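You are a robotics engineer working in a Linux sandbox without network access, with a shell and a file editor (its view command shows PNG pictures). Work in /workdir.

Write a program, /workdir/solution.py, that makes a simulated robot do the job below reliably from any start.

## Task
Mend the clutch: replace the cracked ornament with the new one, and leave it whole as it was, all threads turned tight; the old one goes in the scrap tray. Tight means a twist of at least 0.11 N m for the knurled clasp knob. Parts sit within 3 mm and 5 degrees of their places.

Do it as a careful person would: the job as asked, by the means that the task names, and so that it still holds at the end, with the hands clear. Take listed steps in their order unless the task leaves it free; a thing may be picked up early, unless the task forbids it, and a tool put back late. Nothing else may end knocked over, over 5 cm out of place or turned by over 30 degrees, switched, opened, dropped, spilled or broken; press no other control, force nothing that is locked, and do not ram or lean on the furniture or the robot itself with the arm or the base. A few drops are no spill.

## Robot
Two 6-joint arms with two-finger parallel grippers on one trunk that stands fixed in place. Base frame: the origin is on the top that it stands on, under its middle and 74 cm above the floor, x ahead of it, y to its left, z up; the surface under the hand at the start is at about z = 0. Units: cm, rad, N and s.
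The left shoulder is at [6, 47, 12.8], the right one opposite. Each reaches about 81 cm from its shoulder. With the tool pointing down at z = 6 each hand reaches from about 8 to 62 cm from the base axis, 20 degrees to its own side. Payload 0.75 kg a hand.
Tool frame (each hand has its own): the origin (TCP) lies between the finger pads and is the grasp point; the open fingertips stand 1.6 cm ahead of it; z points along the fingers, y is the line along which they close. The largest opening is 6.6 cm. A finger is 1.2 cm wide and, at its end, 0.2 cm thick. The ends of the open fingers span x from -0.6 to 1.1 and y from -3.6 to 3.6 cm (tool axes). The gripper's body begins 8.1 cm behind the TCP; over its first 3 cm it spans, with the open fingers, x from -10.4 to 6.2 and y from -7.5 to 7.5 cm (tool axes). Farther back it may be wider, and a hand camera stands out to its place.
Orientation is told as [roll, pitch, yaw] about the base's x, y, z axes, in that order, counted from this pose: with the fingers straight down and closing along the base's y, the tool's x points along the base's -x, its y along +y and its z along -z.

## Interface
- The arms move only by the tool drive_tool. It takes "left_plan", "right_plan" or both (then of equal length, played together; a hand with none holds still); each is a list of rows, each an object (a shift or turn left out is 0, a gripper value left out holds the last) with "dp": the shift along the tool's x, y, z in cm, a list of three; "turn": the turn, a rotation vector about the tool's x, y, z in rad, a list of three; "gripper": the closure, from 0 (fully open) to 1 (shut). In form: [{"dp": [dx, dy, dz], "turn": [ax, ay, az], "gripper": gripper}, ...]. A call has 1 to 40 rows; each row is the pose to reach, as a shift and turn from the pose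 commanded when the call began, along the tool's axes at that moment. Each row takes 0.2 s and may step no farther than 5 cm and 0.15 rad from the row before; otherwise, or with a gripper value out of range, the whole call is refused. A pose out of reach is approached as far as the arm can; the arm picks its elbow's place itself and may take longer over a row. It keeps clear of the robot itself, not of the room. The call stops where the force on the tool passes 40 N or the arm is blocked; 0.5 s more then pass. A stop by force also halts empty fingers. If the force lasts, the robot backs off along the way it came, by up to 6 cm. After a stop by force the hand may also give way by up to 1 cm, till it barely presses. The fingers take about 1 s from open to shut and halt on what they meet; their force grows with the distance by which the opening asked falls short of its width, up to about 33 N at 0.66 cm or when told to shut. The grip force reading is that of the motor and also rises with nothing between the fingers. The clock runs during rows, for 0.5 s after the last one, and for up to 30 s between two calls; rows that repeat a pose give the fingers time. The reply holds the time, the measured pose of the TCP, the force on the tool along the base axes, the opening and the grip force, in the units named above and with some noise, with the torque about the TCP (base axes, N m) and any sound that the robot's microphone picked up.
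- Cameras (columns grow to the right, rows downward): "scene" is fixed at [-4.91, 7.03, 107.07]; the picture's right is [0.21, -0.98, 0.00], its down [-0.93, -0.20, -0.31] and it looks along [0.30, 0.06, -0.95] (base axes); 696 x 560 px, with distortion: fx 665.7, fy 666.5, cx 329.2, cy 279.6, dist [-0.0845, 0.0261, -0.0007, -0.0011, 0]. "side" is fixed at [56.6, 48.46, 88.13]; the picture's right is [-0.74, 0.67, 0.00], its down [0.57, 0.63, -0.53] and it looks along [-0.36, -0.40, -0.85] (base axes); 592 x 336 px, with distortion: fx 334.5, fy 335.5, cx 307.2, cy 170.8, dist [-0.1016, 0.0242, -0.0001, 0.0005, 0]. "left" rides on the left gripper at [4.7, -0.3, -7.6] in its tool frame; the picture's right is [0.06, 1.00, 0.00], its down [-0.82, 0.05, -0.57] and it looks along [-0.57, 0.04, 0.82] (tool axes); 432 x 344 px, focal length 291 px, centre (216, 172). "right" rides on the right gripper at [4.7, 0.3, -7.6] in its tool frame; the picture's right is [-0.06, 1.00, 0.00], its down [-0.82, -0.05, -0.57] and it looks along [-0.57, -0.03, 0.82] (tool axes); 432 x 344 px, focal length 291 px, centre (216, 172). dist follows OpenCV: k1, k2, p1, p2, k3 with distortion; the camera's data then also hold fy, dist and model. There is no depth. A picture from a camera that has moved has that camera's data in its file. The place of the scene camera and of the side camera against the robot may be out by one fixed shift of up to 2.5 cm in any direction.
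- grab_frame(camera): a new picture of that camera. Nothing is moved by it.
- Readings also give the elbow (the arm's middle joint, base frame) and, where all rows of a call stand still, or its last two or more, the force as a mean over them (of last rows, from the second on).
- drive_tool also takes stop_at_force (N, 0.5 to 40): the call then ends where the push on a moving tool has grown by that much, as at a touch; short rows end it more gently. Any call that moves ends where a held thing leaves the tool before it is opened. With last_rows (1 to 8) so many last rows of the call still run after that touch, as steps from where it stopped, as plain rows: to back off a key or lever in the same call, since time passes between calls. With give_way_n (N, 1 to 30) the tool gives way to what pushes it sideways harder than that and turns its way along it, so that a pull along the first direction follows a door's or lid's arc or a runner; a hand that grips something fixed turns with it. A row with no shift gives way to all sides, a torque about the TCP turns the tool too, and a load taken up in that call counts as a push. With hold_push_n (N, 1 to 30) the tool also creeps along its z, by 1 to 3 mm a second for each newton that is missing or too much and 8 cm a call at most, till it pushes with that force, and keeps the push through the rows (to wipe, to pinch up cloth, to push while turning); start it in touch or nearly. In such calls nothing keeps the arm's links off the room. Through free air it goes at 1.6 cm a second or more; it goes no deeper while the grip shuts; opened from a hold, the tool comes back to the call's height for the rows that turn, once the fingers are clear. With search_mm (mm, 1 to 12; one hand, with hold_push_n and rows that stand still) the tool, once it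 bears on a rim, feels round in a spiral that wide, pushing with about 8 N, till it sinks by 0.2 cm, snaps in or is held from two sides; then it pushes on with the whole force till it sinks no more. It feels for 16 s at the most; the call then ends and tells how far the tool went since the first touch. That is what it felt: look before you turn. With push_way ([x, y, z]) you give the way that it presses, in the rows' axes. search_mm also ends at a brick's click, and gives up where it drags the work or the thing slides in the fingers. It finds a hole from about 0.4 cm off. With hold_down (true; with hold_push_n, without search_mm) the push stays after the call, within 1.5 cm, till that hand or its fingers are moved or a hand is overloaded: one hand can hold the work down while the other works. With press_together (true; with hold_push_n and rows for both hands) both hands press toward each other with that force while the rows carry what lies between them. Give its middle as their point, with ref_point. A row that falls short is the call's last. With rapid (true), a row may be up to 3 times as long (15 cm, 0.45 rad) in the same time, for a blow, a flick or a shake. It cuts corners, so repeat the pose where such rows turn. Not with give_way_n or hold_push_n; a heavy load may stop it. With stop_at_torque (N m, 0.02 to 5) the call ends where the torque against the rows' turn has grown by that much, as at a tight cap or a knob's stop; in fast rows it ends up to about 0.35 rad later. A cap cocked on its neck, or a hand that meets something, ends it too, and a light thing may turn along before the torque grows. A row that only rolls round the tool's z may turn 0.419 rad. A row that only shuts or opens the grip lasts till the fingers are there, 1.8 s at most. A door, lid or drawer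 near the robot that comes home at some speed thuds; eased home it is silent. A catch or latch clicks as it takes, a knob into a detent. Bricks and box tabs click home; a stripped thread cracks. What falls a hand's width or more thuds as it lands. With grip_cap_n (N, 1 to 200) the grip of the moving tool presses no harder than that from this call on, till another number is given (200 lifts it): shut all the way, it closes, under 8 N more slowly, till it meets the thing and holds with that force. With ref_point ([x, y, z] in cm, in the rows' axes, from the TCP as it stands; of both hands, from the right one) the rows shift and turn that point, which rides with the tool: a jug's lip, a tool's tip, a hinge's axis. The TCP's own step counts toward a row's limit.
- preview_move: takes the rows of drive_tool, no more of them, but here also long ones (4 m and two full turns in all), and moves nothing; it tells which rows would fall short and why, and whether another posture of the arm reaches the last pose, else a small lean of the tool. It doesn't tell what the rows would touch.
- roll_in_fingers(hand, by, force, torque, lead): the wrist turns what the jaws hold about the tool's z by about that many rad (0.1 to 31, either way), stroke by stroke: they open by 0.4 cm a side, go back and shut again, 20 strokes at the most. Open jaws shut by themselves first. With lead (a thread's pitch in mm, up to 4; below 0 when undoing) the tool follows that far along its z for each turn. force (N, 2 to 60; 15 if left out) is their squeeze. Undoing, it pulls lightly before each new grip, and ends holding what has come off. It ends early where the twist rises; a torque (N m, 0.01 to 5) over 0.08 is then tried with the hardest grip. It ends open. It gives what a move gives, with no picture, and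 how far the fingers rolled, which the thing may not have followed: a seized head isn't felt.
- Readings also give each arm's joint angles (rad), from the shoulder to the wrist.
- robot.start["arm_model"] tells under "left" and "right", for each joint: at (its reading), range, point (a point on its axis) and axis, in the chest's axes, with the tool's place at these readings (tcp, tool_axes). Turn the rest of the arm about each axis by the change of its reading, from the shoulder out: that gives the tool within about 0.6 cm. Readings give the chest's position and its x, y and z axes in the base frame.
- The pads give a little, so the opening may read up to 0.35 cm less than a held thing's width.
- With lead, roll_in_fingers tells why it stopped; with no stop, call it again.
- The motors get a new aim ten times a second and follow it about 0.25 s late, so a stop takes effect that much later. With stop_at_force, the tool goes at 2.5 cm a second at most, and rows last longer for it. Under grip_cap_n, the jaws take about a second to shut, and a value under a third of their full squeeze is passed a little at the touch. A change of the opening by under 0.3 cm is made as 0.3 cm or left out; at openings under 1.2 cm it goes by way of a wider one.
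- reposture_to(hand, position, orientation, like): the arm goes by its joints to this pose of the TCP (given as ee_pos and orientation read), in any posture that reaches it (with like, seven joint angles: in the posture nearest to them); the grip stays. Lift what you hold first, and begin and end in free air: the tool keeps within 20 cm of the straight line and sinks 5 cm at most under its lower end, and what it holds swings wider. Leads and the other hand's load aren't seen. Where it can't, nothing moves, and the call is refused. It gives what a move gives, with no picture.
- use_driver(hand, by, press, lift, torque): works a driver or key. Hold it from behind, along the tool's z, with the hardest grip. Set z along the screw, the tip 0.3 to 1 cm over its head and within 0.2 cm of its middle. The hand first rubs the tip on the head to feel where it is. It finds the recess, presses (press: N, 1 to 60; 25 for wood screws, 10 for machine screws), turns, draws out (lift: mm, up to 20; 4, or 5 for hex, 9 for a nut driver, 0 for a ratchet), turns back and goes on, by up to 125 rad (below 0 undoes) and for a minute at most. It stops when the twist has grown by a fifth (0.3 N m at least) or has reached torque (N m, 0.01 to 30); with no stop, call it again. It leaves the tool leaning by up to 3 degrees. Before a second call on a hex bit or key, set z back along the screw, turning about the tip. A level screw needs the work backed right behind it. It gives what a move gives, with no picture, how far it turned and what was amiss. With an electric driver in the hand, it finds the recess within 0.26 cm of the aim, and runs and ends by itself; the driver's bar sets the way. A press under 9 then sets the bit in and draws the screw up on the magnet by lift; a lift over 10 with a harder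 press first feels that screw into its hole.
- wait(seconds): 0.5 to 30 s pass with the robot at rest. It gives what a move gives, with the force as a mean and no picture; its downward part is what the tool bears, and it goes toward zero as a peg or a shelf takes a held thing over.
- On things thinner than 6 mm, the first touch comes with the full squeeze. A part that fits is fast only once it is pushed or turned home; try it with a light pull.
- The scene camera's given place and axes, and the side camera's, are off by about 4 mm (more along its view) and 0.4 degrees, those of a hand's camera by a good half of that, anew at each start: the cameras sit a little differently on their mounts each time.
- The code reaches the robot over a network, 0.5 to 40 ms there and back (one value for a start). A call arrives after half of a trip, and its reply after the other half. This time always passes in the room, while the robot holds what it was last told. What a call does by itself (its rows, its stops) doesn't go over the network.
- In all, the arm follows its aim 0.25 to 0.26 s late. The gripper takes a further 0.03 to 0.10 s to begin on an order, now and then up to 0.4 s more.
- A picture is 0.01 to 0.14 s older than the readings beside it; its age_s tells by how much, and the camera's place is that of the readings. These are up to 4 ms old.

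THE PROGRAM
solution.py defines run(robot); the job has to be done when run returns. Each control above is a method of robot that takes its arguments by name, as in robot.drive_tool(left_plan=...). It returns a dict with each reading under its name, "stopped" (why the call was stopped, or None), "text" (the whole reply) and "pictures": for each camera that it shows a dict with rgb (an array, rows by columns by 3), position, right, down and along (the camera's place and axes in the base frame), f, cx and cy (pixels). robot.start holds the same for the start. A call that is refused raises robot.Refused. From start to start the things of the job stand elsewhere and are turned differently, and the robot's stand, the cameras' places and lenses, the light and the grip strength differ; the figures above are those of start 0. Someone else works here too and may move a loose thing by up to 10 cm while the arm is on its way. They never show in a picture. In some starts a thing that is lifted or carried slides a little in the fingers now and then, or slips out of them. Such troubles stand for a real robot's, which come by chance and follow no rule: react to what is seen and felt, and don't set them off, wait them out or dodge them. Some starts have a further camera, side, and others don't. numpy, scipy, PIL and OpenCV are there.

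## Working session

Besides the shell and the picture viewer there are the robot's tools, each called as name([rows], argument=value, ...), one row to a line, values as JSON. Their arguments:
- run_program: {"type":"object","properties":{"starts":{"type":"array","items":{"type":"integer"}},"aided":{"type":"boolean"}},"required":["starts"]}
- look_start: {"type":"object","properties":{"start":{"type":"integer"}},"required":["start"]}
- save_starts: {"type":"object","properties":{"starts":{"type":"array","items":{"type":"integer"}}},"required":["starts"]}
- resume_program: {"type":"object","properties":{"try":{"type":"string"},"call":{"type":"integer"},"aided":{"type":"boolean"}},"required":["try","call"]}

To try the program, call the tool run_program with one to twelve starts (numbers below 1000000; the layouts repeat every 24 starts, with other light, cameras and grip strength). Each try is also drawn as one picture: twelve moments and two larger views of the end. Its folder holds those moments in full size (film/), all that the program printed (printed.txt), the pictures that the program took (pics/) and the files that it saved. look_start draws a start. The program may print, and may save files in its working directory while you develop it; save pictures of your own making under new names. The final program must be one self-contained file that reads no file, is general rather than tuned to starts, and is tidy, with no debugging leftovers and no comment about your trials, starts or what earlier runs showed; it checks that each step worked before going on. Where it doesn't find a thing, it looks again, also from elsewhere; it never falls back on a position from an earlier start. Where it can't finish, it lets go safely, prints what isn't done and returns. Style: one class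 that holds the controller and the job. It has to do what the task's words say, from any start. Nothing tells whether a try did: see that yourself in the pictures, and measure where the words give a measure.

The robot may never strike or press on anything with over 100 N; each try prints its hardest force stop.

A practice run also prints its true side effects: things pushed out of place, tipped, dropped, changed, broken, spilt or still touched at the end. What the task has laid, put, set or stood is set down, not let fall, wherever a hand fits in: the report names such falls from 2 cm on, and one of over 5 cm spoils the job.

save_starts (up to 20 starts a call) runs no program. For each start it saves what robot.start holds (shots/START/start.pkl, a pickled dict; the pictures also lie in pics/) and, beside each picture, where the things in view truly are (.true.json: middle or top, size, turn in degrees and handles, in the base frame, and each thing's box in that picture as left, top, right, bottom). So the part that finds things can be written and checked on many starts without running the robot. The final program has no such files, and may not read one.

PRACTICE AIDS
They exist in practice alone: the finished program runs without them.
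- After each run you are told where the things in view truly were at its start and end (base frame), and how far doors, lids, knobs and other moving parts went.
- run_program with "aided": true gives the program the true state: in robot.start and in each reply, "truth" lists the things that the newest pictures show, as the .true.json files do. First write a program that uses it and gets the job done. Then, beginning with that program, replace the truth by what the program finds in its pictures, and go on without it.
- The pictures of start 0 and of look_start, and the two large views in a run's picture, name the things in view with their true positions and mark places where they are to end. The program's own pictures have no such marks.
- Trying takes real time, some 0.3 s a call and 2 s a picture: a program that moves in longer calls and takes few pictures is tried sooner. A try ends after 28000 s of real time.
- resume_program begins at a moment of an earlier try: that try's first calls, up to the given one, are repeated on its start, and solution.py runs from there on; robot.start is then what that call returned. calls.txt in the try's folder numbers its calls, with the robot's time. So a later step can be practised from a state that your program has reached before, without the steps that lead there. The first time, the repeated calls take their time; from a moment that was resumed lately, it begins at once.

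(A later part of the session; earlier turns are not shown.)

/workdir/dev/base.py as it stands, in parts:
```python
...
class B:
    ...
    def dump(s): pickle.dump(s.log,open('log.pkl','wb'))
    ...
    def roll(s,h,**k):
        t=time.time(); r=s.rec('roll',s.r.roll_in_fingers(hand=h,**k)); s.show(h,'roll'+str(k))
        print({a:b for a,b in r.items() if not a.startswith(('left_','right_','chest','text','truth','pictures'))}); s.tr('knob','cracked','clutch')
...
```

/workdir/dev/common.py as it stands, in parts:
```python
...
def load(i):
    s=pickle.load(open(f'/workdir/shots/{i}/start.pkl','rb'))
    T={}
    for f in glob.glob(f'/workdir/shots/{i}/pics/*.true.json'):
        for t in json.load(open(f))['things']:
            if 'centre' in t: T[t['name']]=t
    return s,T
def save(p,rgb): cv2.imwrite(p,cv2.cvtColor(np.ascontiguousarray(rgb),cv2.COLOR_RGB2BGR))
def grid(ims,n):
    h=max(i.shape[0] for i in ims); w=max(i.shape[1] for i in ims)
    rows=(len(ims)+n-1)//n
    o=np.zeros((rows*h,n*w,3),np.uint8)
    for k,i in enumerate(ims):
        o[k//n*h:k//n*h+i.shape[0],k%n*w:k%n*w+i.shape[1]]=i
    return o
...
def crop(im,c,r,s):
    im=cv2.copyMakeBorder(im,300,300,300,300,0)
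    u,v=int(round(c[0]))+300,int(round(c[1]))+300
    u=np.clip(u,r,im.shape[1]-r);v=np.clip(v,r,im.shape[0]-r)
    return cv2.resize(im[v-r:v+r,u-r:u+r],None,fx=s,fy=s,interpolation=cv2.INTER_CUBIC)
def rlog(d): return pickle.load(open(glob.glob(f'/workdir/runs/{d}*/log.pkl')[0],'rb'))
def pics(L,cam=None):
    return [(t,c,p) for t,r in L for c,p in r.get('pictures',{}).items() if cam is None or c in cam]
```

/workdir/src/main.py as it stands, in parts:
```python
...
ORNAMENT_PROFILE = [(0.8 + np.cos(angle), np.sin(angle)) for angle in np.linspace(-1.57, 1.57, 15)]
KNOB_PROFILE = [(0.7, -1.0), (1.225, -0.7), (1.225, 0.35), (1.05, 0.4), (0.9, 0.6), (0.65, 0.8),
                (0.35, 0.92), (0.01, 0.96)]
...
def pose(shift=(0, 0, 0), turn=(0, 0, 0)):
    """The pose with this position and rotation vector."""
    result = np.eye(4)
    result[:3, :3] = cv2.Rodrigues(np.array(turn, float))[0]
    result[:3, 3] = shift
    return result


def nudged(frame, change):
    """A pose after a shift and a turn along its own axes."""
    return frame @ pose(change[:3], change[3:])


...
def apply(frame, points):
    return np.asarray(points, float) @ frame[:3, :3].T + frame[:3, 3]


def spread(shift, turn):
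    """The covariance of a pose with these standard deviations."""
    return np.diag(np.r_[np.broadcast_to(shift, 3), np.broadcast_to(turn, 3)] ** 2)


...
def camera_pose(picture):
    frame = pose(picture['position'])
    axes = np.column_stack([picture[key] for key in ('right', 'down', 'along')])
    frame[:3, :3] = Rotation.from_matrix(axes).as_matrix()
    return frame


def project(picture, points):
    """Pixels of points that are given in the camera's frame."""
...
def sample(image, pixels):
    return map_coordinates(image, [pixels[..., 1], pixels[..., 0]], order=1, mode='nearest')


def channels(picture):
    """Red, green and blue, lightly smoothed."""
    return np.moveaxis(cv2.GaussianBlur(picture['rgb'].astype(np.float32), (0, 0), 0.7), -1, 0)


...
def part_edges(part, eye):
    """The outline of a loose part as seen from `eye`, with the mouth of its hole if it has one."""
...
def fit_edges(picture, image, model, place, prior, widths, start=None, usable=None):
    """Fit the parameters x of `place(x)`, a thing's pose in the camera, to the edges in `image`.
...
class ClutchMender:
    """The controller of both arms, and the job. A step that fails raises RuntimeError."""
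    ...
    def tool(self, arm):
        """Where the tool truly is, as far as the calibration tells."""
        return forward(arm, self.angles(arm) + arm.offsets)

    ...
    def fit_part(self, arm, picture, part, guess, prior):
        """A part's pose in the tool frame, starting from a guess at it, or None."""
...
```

```bash
cd /workdir; cut -c1-230 runs/010_start0/printed.txt | grep -v -E "choose|plan|open 2" | head -110
```

```text
    [1-1 t1] travel(left,T[28.   45.12 28.  ]z[ 0. -0.]) -> None
  [1-1 t1] park(left) -> None
    [2-2 t2] travel(right,T[ 28.   -45.12  28.  ]z[ 0. -0.]) -> None
  [2-2 t2] park(right) -> None
    [5-5 t2] map_table() -> None
  [3-5 t2] survey() -> ..
  [7-6 t2] find_tray({cell=0.15}) -> T[29.05 31.65  0.4 ]z[0. 0.]
    [7-6 t2] park(right) -> None
        [9-9 t7] travel(left,T[14.99 18.79 25.21]z[ 0. -0.]) -> None
      [9-9 t7] face(left,[17.8  11.55 12.1 ],24,0) -> None
      [10-10 t7] first_sight(left,..) -> True hits 115 share 0.97 clutch T[18.77  9.25 12.22]z[-0. -0.] sd [0.45 0.69 0.36]
        [11-11 t11] travel(left,T[13.79 10.77 21.01]z[ 0. -0.]) -> None
      [11-11 t11] face(left,[18.77  9.25 12.22],19,1.00) -> None
      [12-12 t11] watch_clutch(left) -> True hits 166 share 0.96 clutch T[18.3   9.88 12.6 ]z[-0.1 -0.1] sd [0.24 0.43 0.32]
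        [13-13 t15] travel(left,T[20.97 14.35 21.4 ]z[-0. -0.]) -> None
      [13-13 t15] face(left,[18.3   9.88 12.6 ],19,-1.00) -> None
      [14-14 t15] watch_clutch(left) -> True hits 119 share 0.84 clutch T[18.   10.02 12.71]z[-0.1 -0.1] sd [0.16 0.39 0.29]
    [7-14 t15] calibrate(left) -> None dq [-0.48 -0.7  -0.21  2.73  2.73 -3.91] floor 0.61
  [7-14 t15] use(left) -> None
      [16-17 t20] travel(left,T[17.99 10.   19.66]z[-0.  0.]) -> None
      [18-18 t20] watch_clutch(left) -> True hits 85 share 0.89 clutch T[18.    9.9  12.78]z[-1.2 -0.8] sd [0.15 0.38 0.3 ]
      [19-27 t27] settle(left,T[17.91  9.85 17.72]z[-0.  0.]) -> None miss [-0.01 -0.02  0.17] [-0.41 -0.03  0.11]
      [28-28 t27] watch_clutch(left) -> True hits 77 share 0.93 clutch T[17.96  9.88 12.67]z[-1.3 -0.9] sd [0.15 0.37 0.28]
      [29-46 t40] slide(left,[0,0,0.85],T[17.89  9.83 15.77]z[-1.3 -0.9],0) -> 0.05
    [15-46 t40] reach_stud(left,knob,-3.86,0,0.10) -> None
    [50-50 t49] spin(left,5.20) -> True open 3.6 F [-0.5, -2.2, 1.3] M [0.11, -0.04, 0.07]
    [54-54 t58] spin(left,5.20) -> True open 3.63 F [-1.3, 1.1, 0.2] M [-0.1, 0.0, 0.06]
    [58-58 t66] spin(left,5.20) -> True open 3.69 F [0.1, 1.8, -0.1] M [0.03, 0.0, 0.09]
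    [62-62 t75] spin(left,5.20) -> True open 3.63 F [-1.2, 3.2, -0.4] M [-0.08, -0.09, 0.04]
    [66-66 t83] spin(left,5.20) -> True open 3.67 F [-1.6, 2.7, -0.3] M [0.11, -0.02, 0.1]
    [70-70 t92] spin(left,5.20) -> True open 3.64 F [-0.7, 1.2, 1.1] M [0.08, 0.0, 0.05]
    [74-74 t101] spin(left,5.20) -> True open 3.69 F [-0.9, 3.4, -0.8] M [0.0, -0.01, 0.07]
    [77-117 t135] slide(left,[-0.11  0.06  0.9 ],T[17.96  9.88 12.67]z[-1.3 -0.9],5.20) -> 5.19 rel [-0.1  -0.05  5.19] tilt 1.6 TRUE [-0.1 -0.3  6. ] tilt 1 yaw 113.0 cl [19.0, 10.1, 8.0] 0
    [119-118 t135] watch_held(left,..) -> True hits 49 share 0.91 held T[0.06 0.   0.15]z[-1.2  0.1] rel [-0.08 -0.23  5.93] tilt 2.7 TRUE [-0.1 -0.3  6. ] tilt 1 yaw 113.0 cl [19.0, 10.1, 8.0] 0
    [119-118 t135] watch_clutch(left,..,True) -> True hits 45 share 0.92 clutch T[17.95 10.04 12.66]z[-0.7 -0.5] sd [0.16 0.37 0.28] rel [-0.08 -0.4   5.94] tilt 2.1 TRUE [-0.1 -0.3  6. ] tilt 1 yaw 113.0 cl [19.0, 10.1, 8.0] 0
    [119-118 t135] free_spot(left) -> [ 6.4  12.9   1.61]
      [119-123 t148] travel(left,T[ 6.34 12.88  3.76]z[-0. -0.]) -> None
      [124-126 t150] settle(left,T[ 6.34 12.88  3.76]z[-0. -0.],0.25) -> None miss [-0.13  0.02 -0.07] [-0.08 -0.03  0.29]
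      [127-134 t156] slide(left,[0.06 0.   0.15],T[ 6.4  12.9   1.61]z[0. 0.],-1,0.30,0.40) -> 0.15 TRUE [7.1, 13.0, 1.3] tilt 1
    [119-136 t158] put_down(left,[ 6.4  12.9   1.61],-2.76,0) -> None
  [15-136 t158] take_knob_off(left) -> None
      [137-136 t158] park(right) -> None
    [137-136 t158] use(left) -> None
      [138-141 t170] travel(left,T[18.09 10.   17.61]z[ 0. -0.]) -> None
      [142-142 t170] watch_clutch(left) -> True hits 147 share 0.94 clutch T[17.94 10.   12.63]z[ 0.1 -0.2] sd [0.17 0.38 0.28]
      [143-144 t171] settle(left,T[18.14  9.98 15.58]z[ 0. -0.]) -> None miss [ 0.03 -0.02 -0.1 ] [ 0.17  0.07 -0.09]
      [145-145 t171] watch_clutch(left) -> True hits 97 share 0.92 clutch T[17.87  9.94 12.62]z[ 0.3 -0.1] sd [0.17 0.38 0.26]
      [146-156 t179] slide(left,[0.20,0,0.95],T[17.88  9.93 13.62]z[ 0.3 -0.1],0) -> -0.31
    [137-156 t179] reach_stud(left,cracked ornament,-0.06,0) -> None
    [157-157 t181] grasp(left,cracked ornament) -> None rel [-0.05 -0.08  1.06] tilt 0.1 TRUE [-0.1 -0.1  1. ] tilt 0 yaw -90.0 cl [19.0, 10.1, 8.0] 0 open 3.64 F [-1.2, 4.2, -0.3] M [-0.07, -0.05, 0.05]
    [158-184 t201] slide(left,[ 0.23 -0.01  0.64],T[17.87  9.94 12.62]z[ 0.3 -0.1],4.60,0.06) -> 4.60 rel [ 0.05 -0.01  4.6 ] tilt 0.8 TRUE [0.1 0.  4.5] tilt 1 yaw -89.0 cl [19.0, 10.1, 8.0] 0
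    [185-185 t201] watch_clutch(left) -> True hits 97 share 0.95 clutch T[17.88  9.94 12.61]z[ 0.1 -0.2] sd [0.17 0.38 0.26] rel [ 0.04 -0.01  4.61] tilt 0.8 TRUE [0.1 0.  4.5] tilt 1 yaw -89.0 cl [19.0, 10.1, 8.0] 0
      [186-188 t206] travel(left,T[22.77 34.4  13.5 ]z[ 0. -0.]) -> None
    [186-188 t206] face(left,[29.25 30.12  0.4 ],24) -> None
    [190-189 t206] find_tray({cell=0.20}) -> T[29.85 29.12  1.01]z[0. 0.]
      [190-192 t211] travel(left,T[30.05 28.99  4.65]z[ 0. -0.]) -> None
      [193-195 t214] settle(left,T[30.05 28.99  4.65]z[ 0. -0.],0.25) -> None miss [-0.08  0.15 -0.07] [0.04 0.75 0.29]
      [196-205 t221] slide(left,[ 0.23 -0.01  0.64],T[29.85 29.12  2.01]z[0. 0.],-1,0.30,0.40) -> -0.11 TRUE [31.0, 29.3, 1.4] tilt 0
    [190-207 t224] put_down(left,[29.85 29.12  2.01],-0.64,0) -> None
  [137-207 t224] scrap_old_ornament() -> None
      [208-209 t227] travel(left,T[28.   45.12 28.  ]z[ 0. -0.]) -> None
    [208-209 t227] park(left) -> None
    [210-209 t227] park(right) -> None
    [210-210 t227] find(new ornament) -> [35.84 -7.71  1.  ]
      [211-210 t227] park(right) -> None
    [211-210 t227] use(left) -> None
        [212-213 t236] travel(left,T[32.02 -1.23  9.32]z[  5.5 -10. ]) -> None
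      [212-213 t236] face(left,[35.84 -7.71  1.  ],20) -> None
      [214-214 t236] spot(left,new ornament,[35.84 -7.71  1.  ]) -> [35.52 -8.15  1.73] hits 83 share 0.86
      [215-217 t241] travel(left,T[35.48 -8.07  5.69]z[  8.  -14.9]) -> None
      [218-226 t248] settle(left,T[35.48 -8.07  5.69]z[  8.  -14.9]) -> None miss [-0.05  0.16 -0.34] [-0.3   0.57 -0.18]
      [227-227 t248] spot(left,new ornament,[35.52 -8.15  1.73]) -> [35.51 -8.23  1.72] hits 75 share 0.78
      [228-232 t252] settle(left,T[35.47 -8.15  3.69]z[  8.  -14.9]) -> None miss [-0.02 -0.02 -0.12] [0.16 0.17 0.36]
      [233-244 t260] slide(left,[0.20,0,0.95],T[35.51 -8.23  1.72]z[0. 0.],0,0.05,0.40) -> 0.14
      [245-245 t262] grasp(left,new ornament) -> None TRUE [36.8, -8.3, 1.2] tilt 0 open 3.51 F [-3.4, 5.6, -0.3] M [-0.1, -0.05, 0.08]
      [247-247 t263] watch_held(left) -> True hits 62 share 0.75 held T[0.18 0.02 1.15]z[-16.3   0.4] TRUE [36.7, -8.0, 2.7] tilt 1
    [211-247 t263] pick_up(left,new ornament,[35.84 -7.71  1.  ],0.30) -> None
      [248-250 t270] travel(left,T[17.74  9.9  19.27]z[16.2 -0.5]) -> None
      [252-251 t270] watch_held(left,..) -> True hits 59 share 0.71 held T[0.21 0.02 1.12]z[-14.9   0.6] rel [ 0.16 -0.02  6.09] tilt 2.1 TRUE [0.4 0.  6. ] tilt 1 yaw 31.0 cl [19.0, 10.1, 8.0] 0
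      [252-251 t270] watch_clutch(left,..,True) -> True hits 120 share 0.99 clutch T[17.93  9.95 12.57]z[ 0.7 -0. ] sd [0.17 0.37 0.26] rel [ 0.11 -0.03  6.12] tilt 2.5 TRUE [0.4 0.  6. ] tilt 1 yaw 31.0 cl [19.0, 10.1, 8.0] 0
      [252-253 t272] settle(left,T[17.93  9.92 18.91]z[14.1 -0.3]) -> None miss [-0.02  0.06  0.  ] [0.03 0.12 0.11]
      [255-254 t272] watch_held(left,..) -> True hits 56 share 0.67 held T[0.23 0.02 1.08]z[-15.8   1. ] rel [0.02 0.06 5.24] tilt 1.2 TRUE [0.3 0.  5.1] tilt 3 yaw 30.0 cl [19.0, 10.1, 8.0] 0
      [255-254 t272] watch_clutch(left,..,False) -> True hits 142 share 0.99 clutch T[18.   10.04 12.53]z[ 0.6 -0.1] sd [0.17 0.37 0.25] rel [ 0.   -0.    5.28] tilt 1.3 TRUE [0.3 0.  5.1] tilt 3 yaw 30.0 cl [19.0, 10.1, 8.0] 0
      [255-269 t283] slide(left,[0.5  0.01 2.04],T[18.   10.04 12.53]z[ 0.6 -0.1],3.05) -> 2.98 rel [-0.02 -0.05  3.98] tilt 1.5 TRUE [0.4 0.  3.7] tilt 4 yaw 30.0 cl [19.0, 10.1, 8.0] 0
      [271-270 t283] watch_held(left,..) -> True hits 59 share 0.71 held T[0.22 0.03 1.09]z[-15.5   0.7] rel [-0.02 -0.05  3.97] tilt 1.3 TRUE [0.4 0.  3.7] tilt 4 yaw 30.0 cl [19.0, 10.1, 8.0] 0
      [271-270 t283] watch_clutch(left,..,False) -> True hits 133 share 0.93 clutch T[17.93  9.95 12.53]z[0.7 0. ] sd [0.17 0.37 0.25] rel [0.07 0.05 3.92] tilt 1.2 TRUE [0.4 0.  3.7] tilt 4 yaw 30.0 cl [19.0, 10.1, 8.0] 0
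      [279-294 t300] slide(left,[0.5  0.01 2.06],T[17.93  9.95 12.53]z[0.7 0. ],-1) -> 2.32 rel [ 0.1  -0.02  3.32] tilt 1.0 TRUE [ 0.4 -0.1  3.1] tilt 34 yaw 34.0 cl [19.0, 10.1, 8.0] 0
      [296-295 t300] watch_held(left,..) -> False hits 14 share 0.17 held T[0.22 0.03 1.09]z[-15.5   0.7] rel [ 0.1  -0.02  3.32] tilt 1.0 TRUE [ 0.4 -0.1  3.1] tilt 34 yaw 34.0 cl [19.0, 10.1, 8.0] 0
      [296-295 t300] watch_clutch(left,..,True) -> True hits 123 share 0.88 clutch T[17.96 10.   12.49]z[0.6 0. ] sd [0.17 0.37 0.25] rel [ 0.07 -0.08  3.35] tilt 1.1 TRUE [ 0.4 -0.1  3.1] tilt 34 yaw 34.0 cl [19.0, 10.1, 8.0] 0
    [248-295 t300] offer(left,-0.06,0.30,2.45) -> False
  [208-295 t300] fit_new_ornament() -> RAISED
[1-295 t300] mend() -> RAISED
Traceback (most recent call last):
  File "solution.py", line 1018, in run
    job = ClutchMender(spy); (experiment if 'experiment' in globals() else ClutchMender.mend)(job)
                             ~~~~~~~~~~~~~~~~~~~~~~~~~~~~~~~~~~~~~~~~~~~~~~~~~~~~~~~~~~~~~~~~^^^^^
  File "solution.py", line 993, in w
    out = fn(self, *a, **k); return out
  File "solution.py", line 948, in mend
    self.fit_new_ornament()
    ~~~~~~~~~~~~~~~~~~~~~^^
  File "solution.py", line 993, in w
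    out = fn(self, *a, **k); return out
  File "solution.py", line 926, in fit_new_ornament
    raise RuntimeError('the ornament does not go onto the stud')
RuntimeError: the ornament does not go onto the stud
Traceback (most recent call last):
  File "solution.py", line 1018, in run
    job = ClutchMender(spy); (experiment if 'experiment' in globals() else ClutchMender.mend)(job)
                             ~~~~~~~~~~~~~~~~~~~~~~~~~~~~~~~~~~~~~~~~~~~~~~~~~~~~~~~~~~~~~~~~^^^^^
```

```bash
cd /workdir/dev; cat > lg.py <<'EOF'
import sys; sys.path.insert(0,'/workdir/src')
from common import *
import main as M
from main import *
np.set_printoptions(precision=3,suppress=True,linewidth=180)
TN={'knob': 'knurled clasp knob', 'new ornament': 'ornament','cracked ornament':'cracked ornament'}
def frames(run):
    """pictures with the readings before them and the arm state after them"""
    L=rlog(run); out=[]; last=None; n=-1; T={}
    for i,(name,k,r) in enumerate(L):
        if name=='state': continue
        n+=1
        for t in r.get('truth',[]):
            if 'centre' in t: T[t['name']]=t
        if 'left_ee_pos' in r: last=r
        if name=='grab_frame':
            cam=k['camera']; st=None
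            if cam in ('left','right'):
                c=[j for j in range(len(L)) if L[j][0]=='state' and pickle.loads(L[j][2]['state']).name==cam]
                nxt=next((j for j in range(i+1,len(L)) if L[j][0]=='drive_tool'),len(L))
                a=[j for j in c if j>nxt]; b=[j for j in c if j<nxt]
                st=(pickle.loads(L[b[-1]][2]['state']) if b else None,pickle.loads(L[a[0]][2]['state']) if a else None)
            out.append(SimpleNamespace(n=n,cam=cam,p=r['pictures'][cam],read=last,T=dict(T),before=st and st[0],after=st and st[1]))
    return L[0][2],out
class Fake:
    def __init__(s,st): s.start=st
def over(p,pts,c=None,r=90,s=4,col=(255,0,0),gamma=1):
    u=project(p,pts); c=np.round(u.mean(0) if c is None else c).astype(int)
    im=crop((255*(p['rgb']/255.)**gamma).astype(np.uint8),c,r,s)
    for q in (u-c+r+.5)*s-.5: cv2.circle(im,tuple(np.round(q).astype(int)),1,col,-1)
    return im
EOF
python3 - <<'EOF'
from lg import *
st,F=frames('010_start0'); j=ClutchMender(Fake(st)); ims=[]
for f in F:
    if f.n in (28,118,214,227,247,251,270,295):
        arm=f.before; j.reading=f.read
        if f.n==28: part=j.knob; g=inv(j.tool(arm))@arm.clutch@pose((0,0,3))
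        elif f.n in (214,227): part=j.new; g=inv(j.tool(arm))@pose((35.5,-8.2,1.7))
        else: part=j.knob if f.n==118 else j.new; g=arm.held
        h=j.fit_part(arm,f.p,part,g,spread(.3,.05)); h=g if h is None else h
        fr=inv(arm.mount)@h; ims.append(over(f.p,apply(fr,part_edges(part,inv(fr)[:3,3])[:,0]),r=70,s=3.5))
save('g0.png',grid(ims,4))
EOF
```

```text
(no output)
```

View /workdir/dev/g0.png

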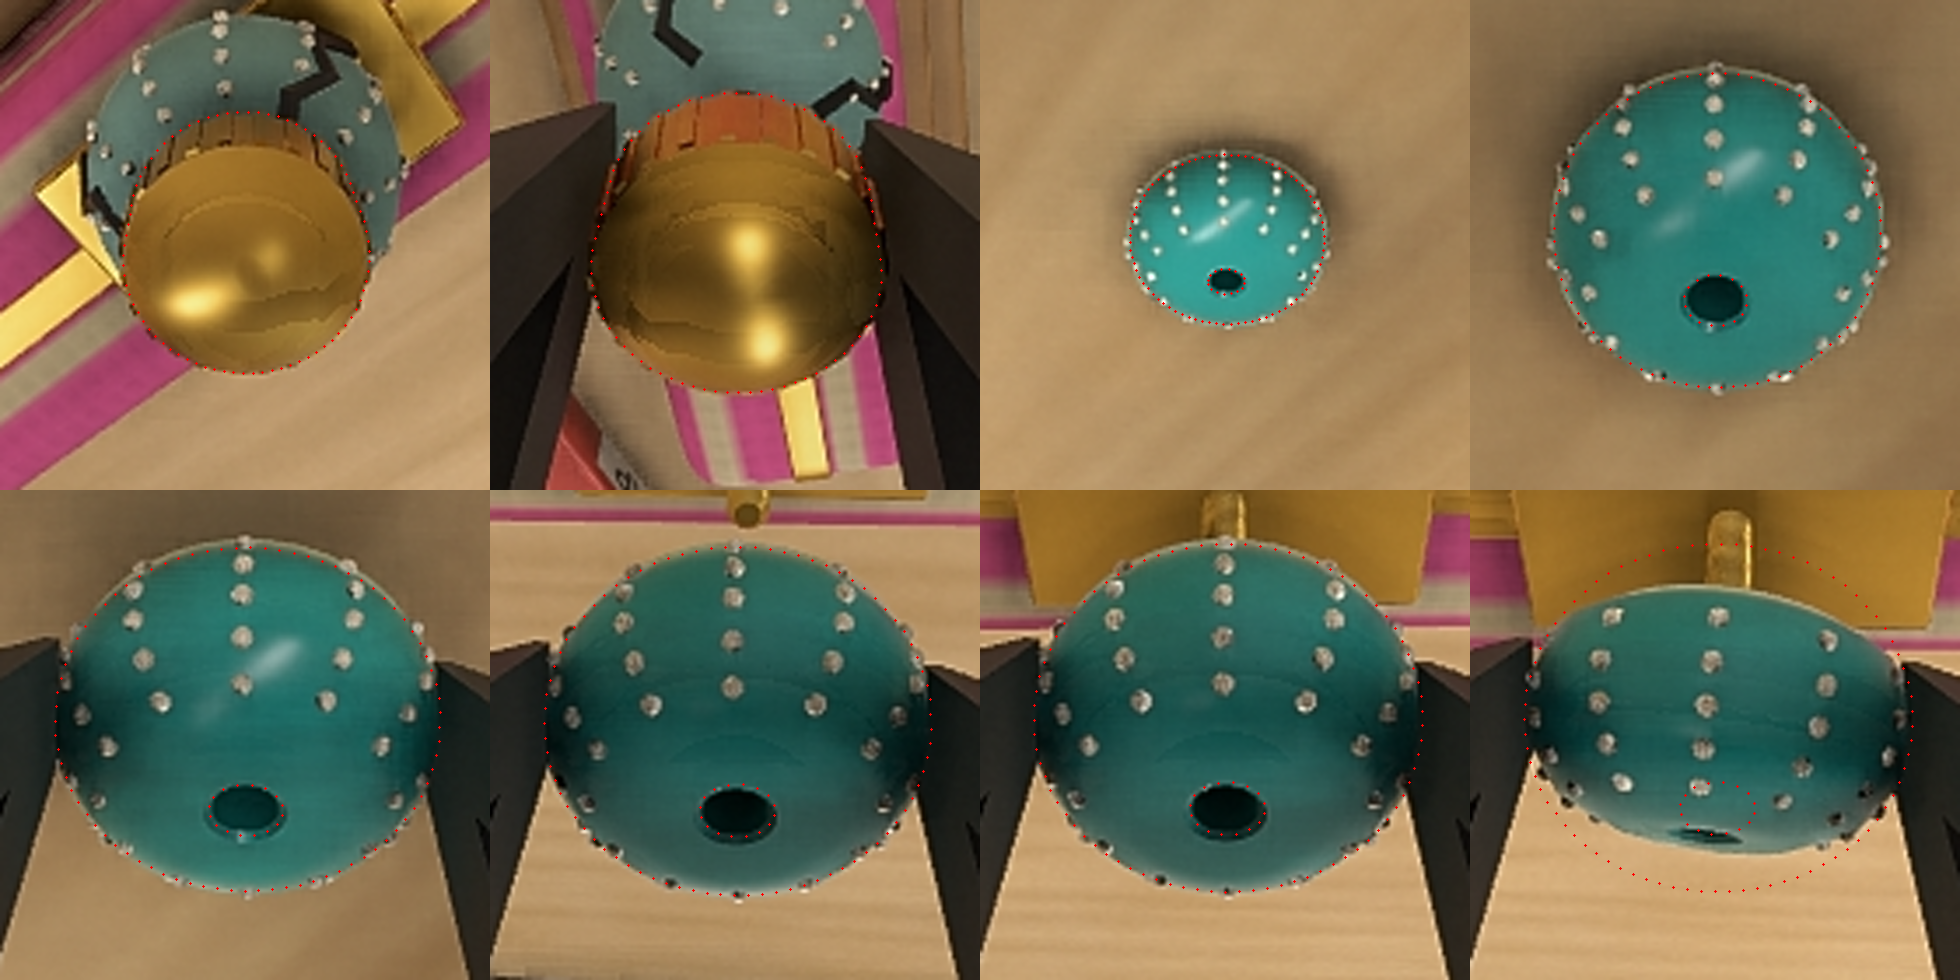

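```bash
cd /workdir/dev; cat > stones.py <<'EOF'
from lg import *
from scipy.ndimage import maximum_filter
from scipy.optimize import least_squares
V,g=pickle.load(open('V2.pkl','rb')); print(g)
def blobs(p,fr,scale):
    r,g_,b=channels(p); t=(g_+b)/2-r
    s=max(scale*0.075,.8); d=cv2.GaussianBlur(t,(0,0),s*1.8)-cv2.GaussianBlur(t,(0,0),s*.6)
    v,u=np.nonzero((d==maximum_filter(d,5))&(d>4)); k=(u>1)&(v>1)&(u<430)&(v<342); u,v=u[k],v[k]
    du=.5*(d[v,u-1]-d[v,u+1])/(d[v,u-1]+d[v,u+1]-2*d[v,u]); dv=.5*(d[v-1,u]-d[v+1,u])/(d[v-1,u]+d[v+1,u]-2*d[v,u])
    return np.c_[u+du,v+dv]
A=[]
for v in V:
    if v['run'].endswith('16') and v['cam']=='left': continue
    C=np.eye(4); C[:3,:3]=v['R']; C[:3,3]=v['c']-(0,0,13.1); v['fr']=inv(C); v['eye']=C[:3,3]; dist=norm(C[:3,3])
    v['B']=B=blobs(v['p'],v['fr'],291/dist)
    rays=np.c_[(B-[215.5,171.5])/291.3,np.ones(len(B))]@C[:3,:3].T; rays/=norm(rays,axis=1)[:,None]
    t=np.arange(dist-2.5,dist+1,.01); X=C[:3,3]+rays[:,None]*t[:,None]; rr=norm(X[...,:2],axis=-1)
    ins=np.hypot(np.maximum(rr-.8,0),X[...,2])<1.03; k=ins.any(1); X=X[k,ins[k].argmax(1)]
    if dist<19: A+=[(np.degrees(np.arctan2(x[1],x[0]))%30,x[2],norm(x[:2])) for x in X]
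A=np.array(A); print(np.histogram(A[:,0],15,(0,30))[0]); print(np.histogram(A[:,1],22,(-1.1,1.1))[0])
pickle.dump([v for v in V if 'B' in v],open('V3.pkl','wb'))
EOF
python3 stones.py
```

```text
{'a': np.float64(8.42586107957036), 'b': np.float64(2.3649736089478663), 'zt': np.float64(11.579550304663579), 'r': np.float64(0.7375042084408951), 'px': np.float64(2.4515662632162805), 'py': np.float64(1.3256843727254164), 'pz': 12.1, 'w': np.float64(0.34516648203708133), 'wz': np.float64(0.02845278537150345), 's1': np.float64(-1.0147844544867253), 's2': -0.45, 's3': np.float64(1.2608340227789232), 's4': np.float64(1.837257971444805), 'z1': np.float64(10.260945431475555), 'z2': np.float64(8.978020914272774), 'z3': np.float64(5.307724004418754)}
[362 136  54  51  51  59  58  74  61  68  76  86  54  86 368]
[  0   0   0   0   0   0   2   9   0   3   9  56   4   0   0  83 263  19 135 264 498 299]
```

```bash
cd /workdir/dev; cat > stones2.py <<'EOF'
from lg import *
from scipy.optimize import least_squares
V=pickle.load(open('V3.pkl','rb'))
az=np.radians(np.arange(12)*30)
def stones(par):
    r,z=par[:5],par[5:10]
    P=np.array([(a*np.cos(t),a*np.sin(t),b) for a,b in zip(r,z) for t in az]); el=np.repeat(np.radians([-55,-30,0,30,55]),12)
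    N=np.c_[np.cos(el)*np.tile(np.cos(az),5),np.cos(el)*np.tile(np.sin(az),5),np.sin(el)]; return P,N
par=np.r_[1.4,1.7,1.8,1.7,1.4,-.8,-.5,0,.5,.8]
for w in (3,2,1.5,1,1):
    O=[]
    for v in V:
        P,N=stones(par); e=v['eye']-P; e/=norm(e,axis=1)[:,None]; u=project(v['p'],apply(v['fr'],P))
        for i in np.nonzero((e*N).sum(1)>.3)[0]:
            d=norm(v['B']-u[i],axis=1)
            if d.min()<w: O.append((v,i,v['B'][d.argmin()]))
    def res(par):
        P=stones(par)[0]; return np.concatenate([project(v['p'],apply(v['fr'],P[i]))-q for v,i,q in O]+[(par[:2]-par[[4,3]]),(par[5:7]+par[[9,8]])])
    s=least_squares(res,par,loss='soft_l1',f_scale=.3); par=s.x; print(len(O),par,np.median(abs(s.fun)),np.bincount([i//12 for v,i,q in O]))
print(np.histogram([norm(v['eye']) for v in V]))
for name,sel in (('near',lambda v:norm(v['eye'])<15),('far',lambda v:norm(v['eye'])>=15)):
    O0=O; O=[o for o in O0 if sel(o[0])]; print(name,len(O),least_squares(res,par,loss='soft_l1',f_scale=.3).x); O=O0
# knob profile
edges=[]
prof=np.array(KNOB_PROFILE)
def mk(v):
    R,zb,zt,r1,h,k=v
    return [(0.7,-1.),(R,zb),(R,zt)]+[(r1*np.cos(a)**k,zt+h*np.sin(a)) for a in np.linspace(0,1.56,10)]
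v=np.array([1.225,-.7,.35,1.1,.6,1.]); part=SimpleNamespace(hole=0,profile=mk(v))
for it in range(4):
    O=[]
    for w in V:
        fr=w['fr']@pose((0,0,2)); eye=inv(fr)[:3,3]; r,g,b=channels(w['p']); im=40*(r-b)/(r+b+30); part.profile=mk(v)
        E=part_edges(part,eye); u=project(w['p'],apply(fr,E[:,0])); t=np.roll(u,1,0)-np.roll(u,-1,0); n=t[:,::-1]*(1,-1); n/=norm(n,axis=1)[:,None]; n*=np.sign(((u.mean(0)-u)*n).sum(1))[:,None]
        o=np.arange(-3,3.01,.1); S=sample(im,u[:,None]+o[:,None]*n[:,None]); G=S[:,10:]-S[:,:-10]; k=G.argmax(1); ok=(G.max(1)>2)&(k>0)&(k<50)&(u>3).all(1)
        O.append((w,fr,(u+o[k+5][:,None]*n)[ok],n[ok]))
    ang=np.linspace(0,2*np.pi,72,endpoint=False); ring=np.c_[np.cos(ang),np.sin(ang),0*ang]
    def res(v):
        P=np.concatenate([ring*a+(0,0,b) for a,b in mk(v)])
        return np.concatenate([(project(w['p'],apply(fr,P))@n.T).min(0)-(q*n).sum(1) for w,fr,q,n in O]+[(v-[1.225,-.7,.35,1.1,.6,1.])*3])
    s=least_squares(res,v,loss='soft_l1',f_scale=.3,diff_step=1e-3); v=s.x; print(v,np.median(abs(s.fun)),len(s.fun))
print(np.round(np.degrees([np.arccos(w['eye'][2]/norm(w['eye'])) for w in V])))
EOF
python3 stones2.py
```

```text
944 [ 1.409  1.953  1.865  1.661  1.409 -0.698 -0.206  0.126  0.441  0.698] 0.2276796175050535 [  0  13  99 388 444]
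910 [ 1.41   1.953  1.865  1.661  1.41  -0.699 -0.206  0.126  0.441  0.699] 0.21935604087146743 [  0  13  99 386 412]
894 [ 1.41   1.953  1.865  1.661  1.41  -0.698 -0.206  0.126  0.441  0.698] 0.21415145364252908 [  0  13  99 379 403]
848 [ 1.409  1.953  1.865  1.662  1.409 -0.699 -0.206  0.126  0.441  0.699] 0.20258516724165077 [  0  13  99 363 373]
848 [ 1.409  1.953  1.865  1.662  1.409 -0.699 -0.206  0.126  0.441  0.699] 0.20110235321345726 [  0  13  99 363 373]
(array([ 6, 27, 12,  7,  3,  5,  5,  5,  2,  8]), array([11.77 , 12.952, 14.133, 15.315, 16.496, 17.678, 18.859, 20.041, 21.222, 22.404, 23.585]))
near 412 [ 1.408  1.662  1.87   1.662  1.408 -0.695 -0.443  0.156  0.443  0.695]
far 436 [ 1.409  1.953  1.867  1.665  1.409 -0.7   -0.206  0.127  0.442  0.7  ]
[ 1.265 -0.786  0.114  1.121  0.697  1.023] 0.35601386851715233 5481
[ 1.262 -0.839  0.121  1.154  0.679  1.379] 0.404585176883387 6143
[ 1.262 -0.843  0.123  1.151  0.664  1.304] 0.40415936696799193 6154
[ 1.262 -0.843  0.123  1.151  0.664  1.304] 0.4018883831531923 6155
[36. 33. 53. 57. 40. 20. 18. 17. 15. 23. 21. 17. 27. 33. 21. 17. 36. 35. 54. 56. 38. 17. 20. 22. 22. 18. 18. 22. 32. 38. 24. 23. 37. 34. 54. 57. 40. 20. 19. 18. 17. 23. 22. 18.
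 28. 34. 22. 17. 37. 33. 53. 57. 39. 19. 20. 19. 17. 22. 20. 19. 29. 34. 21. 23. 37. 36. 54. 56. 39. 20. 20. 21. 21. 21. 21. 22. 28. 37. 23. 23.]
```

```bash
cd /workdir/dev; python3 - <<'EOF'
from lg import *
P=pics(rlog('007_start0'))
ims=[crop(P[6][2]['rgb'],(172,100),80,5),crop(P[24][2]['rgb'],(236,135),53,7.5)]
V=pickle.load(open('V3.pkl','rb'))
par=np.array([ 1.409,1.953,1.865,1.662,1.409,-0.699,-0.206,0.126,0.441,0.699]); az=np.radians(np.arange(12)*30)
S=np.array([(a*np.cos(t),a*np.sin(t),b) for a,b in zip(par[2:5],par[7:]) for t in az])
for i in (3,12): ims.append(over(V[i]['p'],apply(V[i]['fr'],S),r=50,s=8))
save('g0.png',grid(ims,2))
EOF
```

```text
(no output)
```

View /workdir/dev/g0.png

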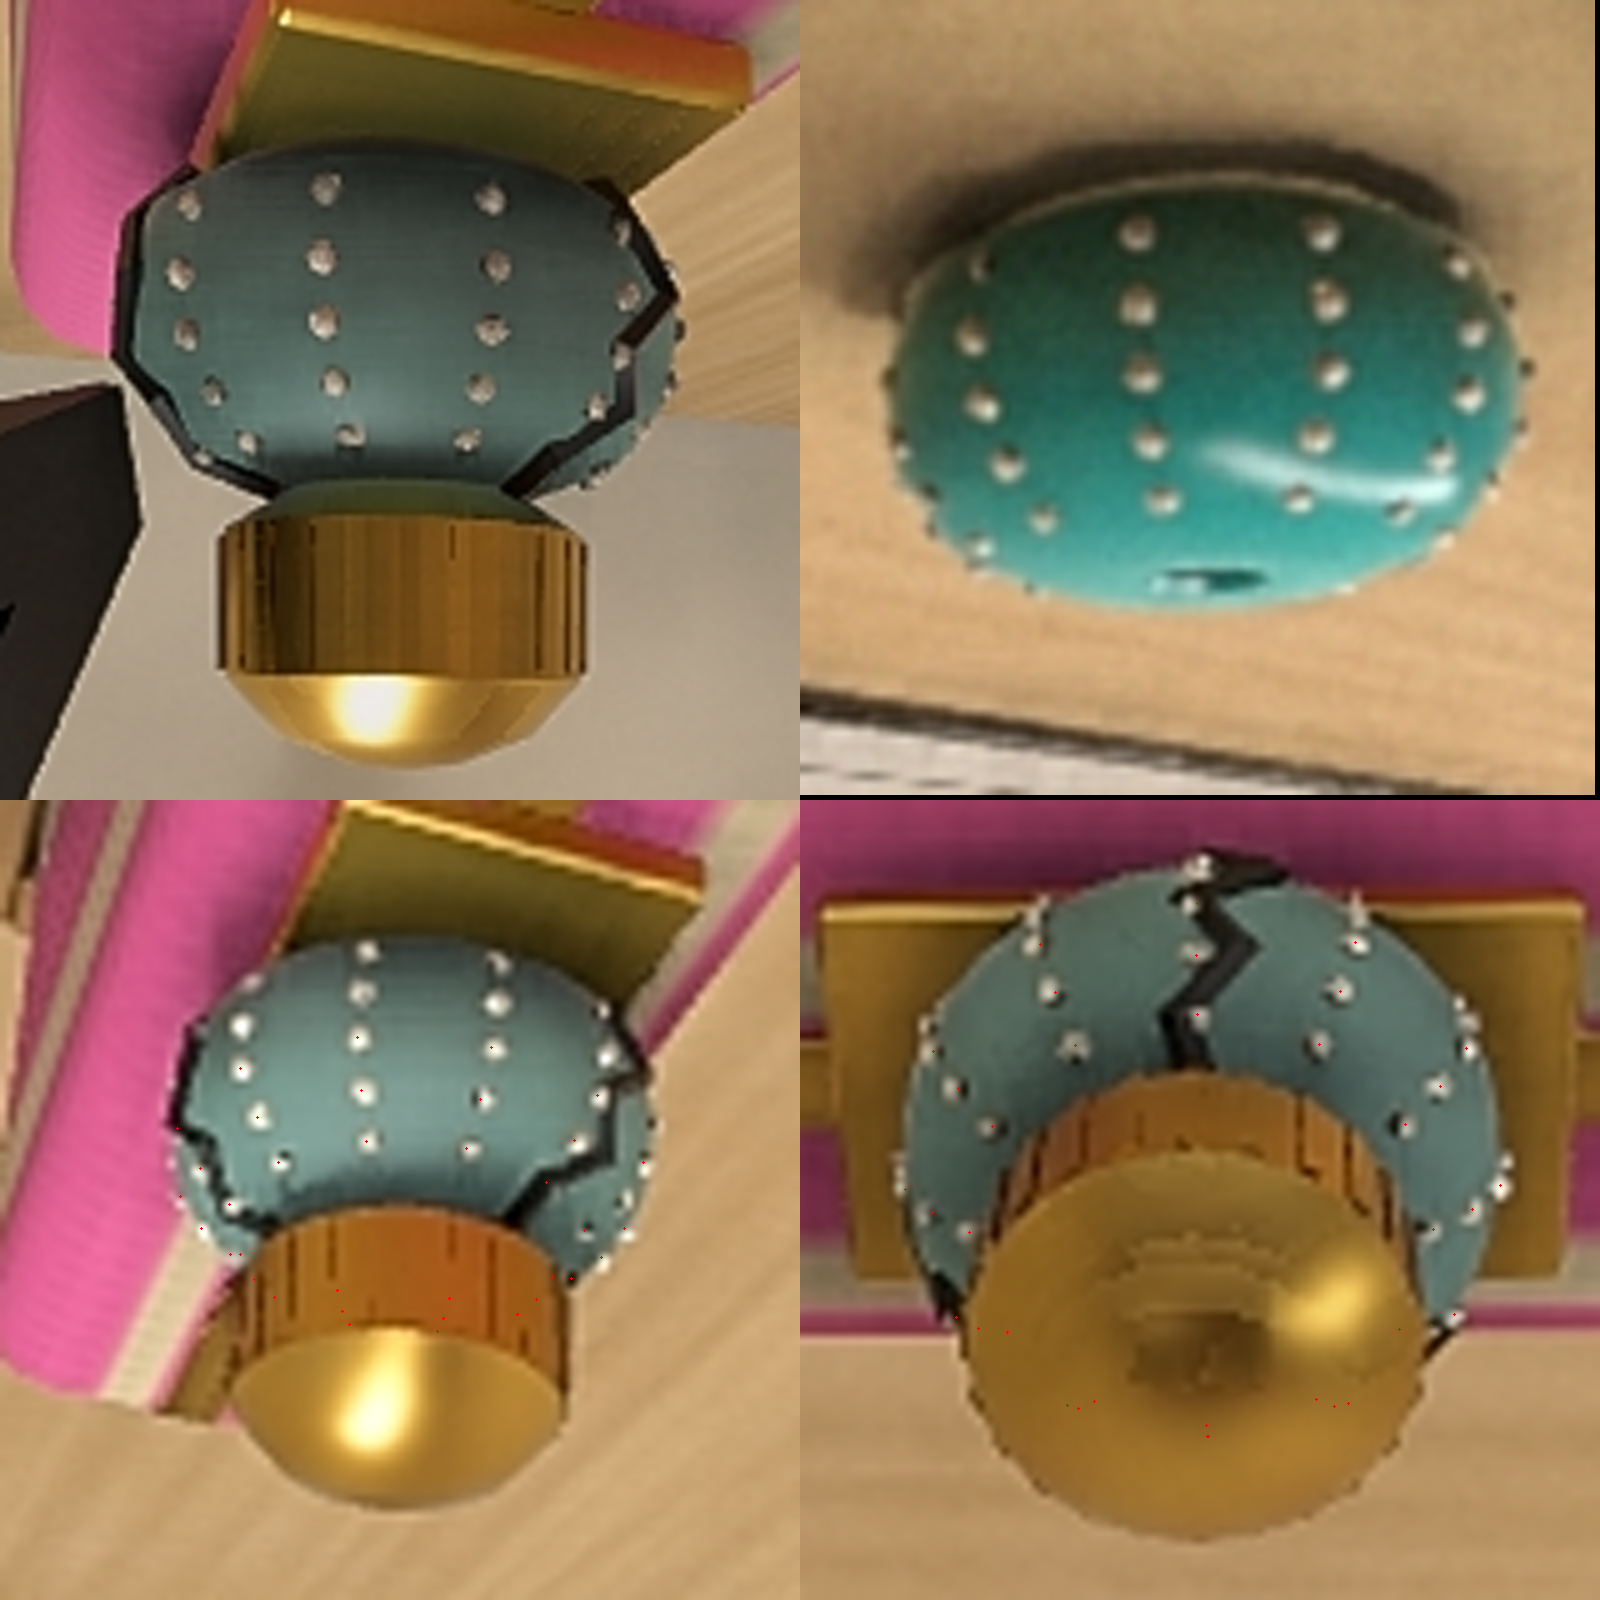

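```bash
cd /workdir/dev; cat > stones3.py <<'EOF'
from lg import *
from scipy.optimize import least_squares
from scipy.ndimage import maximum_filter
exec(open('stones.py').read().split('def blobs')[1].split('A=[]')[0].join(['def blobs','']))
az=np.radians(np.arange(12)*30)
def stones(par):
    P=np.array([(a*np.cos(t),a*np.sin(t),b) for a,b in zip(par[:5],par[5:]) for t in az]); el=np.repeat(np.radians([-20,0,20,38,52]),12)
    return P,np.c_[np.cos(el)*np.tile(np.cos(az),5),np.cos(el)*np.tile(np.sin(az),5),np.sin(el)]
par=np.array([1.85,1.92,1.865,1.662,1.409,-.55,-0.206,0.126,0.441,0.699])
W=[]
st,F=frames('010_start0'); j=ClutchMender(Fake(st))
for f in F:
    if f.n in (227,247,251,254,270,295):
        arm=f.before; j.reading=f.read
        g=inv(j.tool(arm))@pose((35.5,-8.2,1.7)) if f.n==227 else arm.held
        if f.n==295: g=pose((0,0,0))@g; g=pose(g[:3,3],(0,.58,0))@pose(-g[:3,3])@g
        W.append(dict(p=f.p,fr=inv(arm.mount)@g))
for k,(t,c,p) in enumerate(pics(rlog('007_start0'))):
    if k in (22,23,24,25,26,27):
        r,g,b=channels(p); m=(g>1.5*r+10); v,u=np.nonzero(m); w=np.ptp(u)
        if w<60: continue
        z=3.7*291/w; fr=inv(camera_pose(p)); fr[:3,3]=np.array([(u.mean()-215.5)/291,(v.mean()-171.5)/291,1])*z; W.append(dict(p=p,fr=fr))
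orn=SimpleNamespace(profile=ORNAMENT_PROFILE,hole=.33)
for w in W:
    p=w['p']; r,g,b=channels(p); w['im']=im=((g+b)/2-r)/6
    f=fit_edges(p,im,lambda e:part_edges(orn,e),lambda x:nudged(w['fr'],x),spread(.5,.1),(12,8,4,2)); w['fr']=nudged(w['fr'],f.x)
    P,N=stones(par); w['B']=blobs(p,None,291/norm(w['fr'][:3,3]))
    def vis(fr): e=inv(fr)[:3,3]-P; return (e*N).sum(1)/norm(e,axis=1)>.3
    def sc(fr): u=project(p,apply(fr,P[vis(fr)])); return np.minimum(norm(u[:,None]-w['B'],axis=2).min(1),6).mean()
    w['fr']=min([w['fr']@pose(turn=(0,0,a)) for a in np.radians(np.arange(0,30,1))],key=sc)
for it,wd in enumerate((6,4,3,2,1.5,1.2)):
    O=[]; P,N=stones(par)
    for k,w in enumerate(W):
        e=inv(w['fr'])[:3,3]-P; u=project(w['p'],apply(w['fr'],P))
        for i in np.nonzero((e*N).sum(1)/norm(e,axis=1)>.3)[0]:
            d=norm(w['B']-u[i],axis=1)
            if d.min()<wd: O.append((k,i,w['B'][d.argmin()]))
    K=np.array([o[0] for o in O]); I=np.array([o[1] for o in O]); Q=np.array([o[2] for o in O])
    def res(x):
        P=stones(x[:10])[0]; return np.concatenate([(project(w['p'],apply(nudged(w['fr'],x[10+6*k:16+6*k]),P[I[K==k]]))-Q[K==k]).ravel() for k,w in enumerate(W)]+[(x[[3,8]]-[1.662,.441])*1000,(x[:10]-par)*(30 if it<2 else 1),x[10:]])
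    s=least_squares(res,np.r_[par,np.zeros(6*len(W))],loss='soft_l1',f_scale=.4); par=s.x[:10]
    for k,w in enumerate(W): w['fr']=nudged(w['fr'],s.x[10+6*k:16+6*k])
    print(par,np.median(abs(s.fun[:2*len(O)])),np.bincount(K),np.bincount(I//12))
ims=[over(w['p'],apply(w['fr'],np.r_[stones(par)[0],[(.33*np.cos(t),.33*np.sin(t),1) for t in az]]),r=65,s=3.5) for w in W]; save('g0.png',grid(ims,4))
# silhouette: support function of the profile by direction
S=[]
ang=np.linspace(0,2*np.pi,72,endpoint=False); ring=np.c_[np.cos(ang),np.sin(ang),0*ang]
for w in W:
    fr=w['fr']; eye=inv(fr)[:3,3]; o2=SimpleNamespace(profile=ORNAMENT_PROFILE,hole=0); E=part_edges(o2,eye); u=project(w['p'],apply(fr,E[:,0])); t=np.roll(u,1,0)-np.roll(u,-1,0); n=t[:,::-1]*(1,-1); n/=norm(n,axis=1)[:,None]; n*=np.sign(((u.mean(0)-u)*n).sum(1))[:,None]
    o=np.arange(-8,8.01,.1); A=sample(w['im'],u[:,None]+o[:,None]*n[:,None]); G=A[:,10:]-A[:,:-10]; k=G.argmax(1); ok=G.max(1)>3
    d=-o[k+5]*norm(eye)/291; el=np.degrees(np.arctan2(E[:,0,2],norm(E[:,0,:2],axis=1)-.8)); S+=list(zip(el[ok],d[ok]))
S=np.array(S)
for a in range(-80,81,10):
    k=abs(S[:,0]-a)<5
    if k.sum()>3: d=np.median(S[k,1]); print(a,k.sum(),round(d,3),'point',round(.8+(1+d)*np.cos(np.radians(a)),2),round((1+d)*np.sin(np.radians(a)),2))
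EOF
python3 stones3.py
```

```text
[ 1.937  1.916  1.841  1.662  1.389 -0.623 -0.228  0.016  0.441  0.69 ] 0.4590037898030914 [24 17 16 16 17 15 24  5  5  5 26  1] [ 2 14 37 55 63]
[ 1.935  1.916  1.823  1.662  1.395 -0.626 -0.218  0.022  0.441  0.685] 0.3888222736374871 [24 16 16 15 15 12 24  5  5  4 26  1] [ 1 10 36 51 65]
[ 1.884  1.928  1.829  1.662  1.396 -0.782 -0.207  0.018  0.441  0.689] 0.2902143842271272 [23 13 11 12 13 11 24  4  5  4 25  1] [ 1  9 29 47 60]
[ 1.927  1.931  1.842  1.662  1.397 -0.831 -0.213  0.043  0.441  0.703] 0.18801438976714024 [21 10  9 11 11 13 23  3  5  3 22  1] [ 1 10 23 43 55]
[ 1.931  1.929  1.857  1.662  1.396 -0.833 -0.219  0.113  0.441  0.702] 0.1255754208279285 [19  9  5  8  8 13 22  3  4  3 22  1] [ 1 10 18 39 49]
[ 1.93   1.931  1.866  1.662  1.394 -0.83  -0.217  0.138  0.441  0.701] 0.1005175344031386 [20  7  3  8  8 18 21  3  4  3 21  1] [ 1 10 21 37 48]
-60 19 0.239 point 1.42 -1.07
-50 5 0.25 point 1.6 -0.96
-30 22 0.008 point 1.67 -0.5
-10 81 0.064 point 1.85 -0.18
0 44 0.035 point 1.83 0.0
10 49 0.023 point 1.81 0.18
20 5 0.004 point 1.74 0.34
30 70 -0.027 point 1.64 0.49
40 30 -0.059 point 1.52 0.6
60 4 -0.106 point 1.25 0.77
80 17 -0.102 point 0.96 0.88
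```

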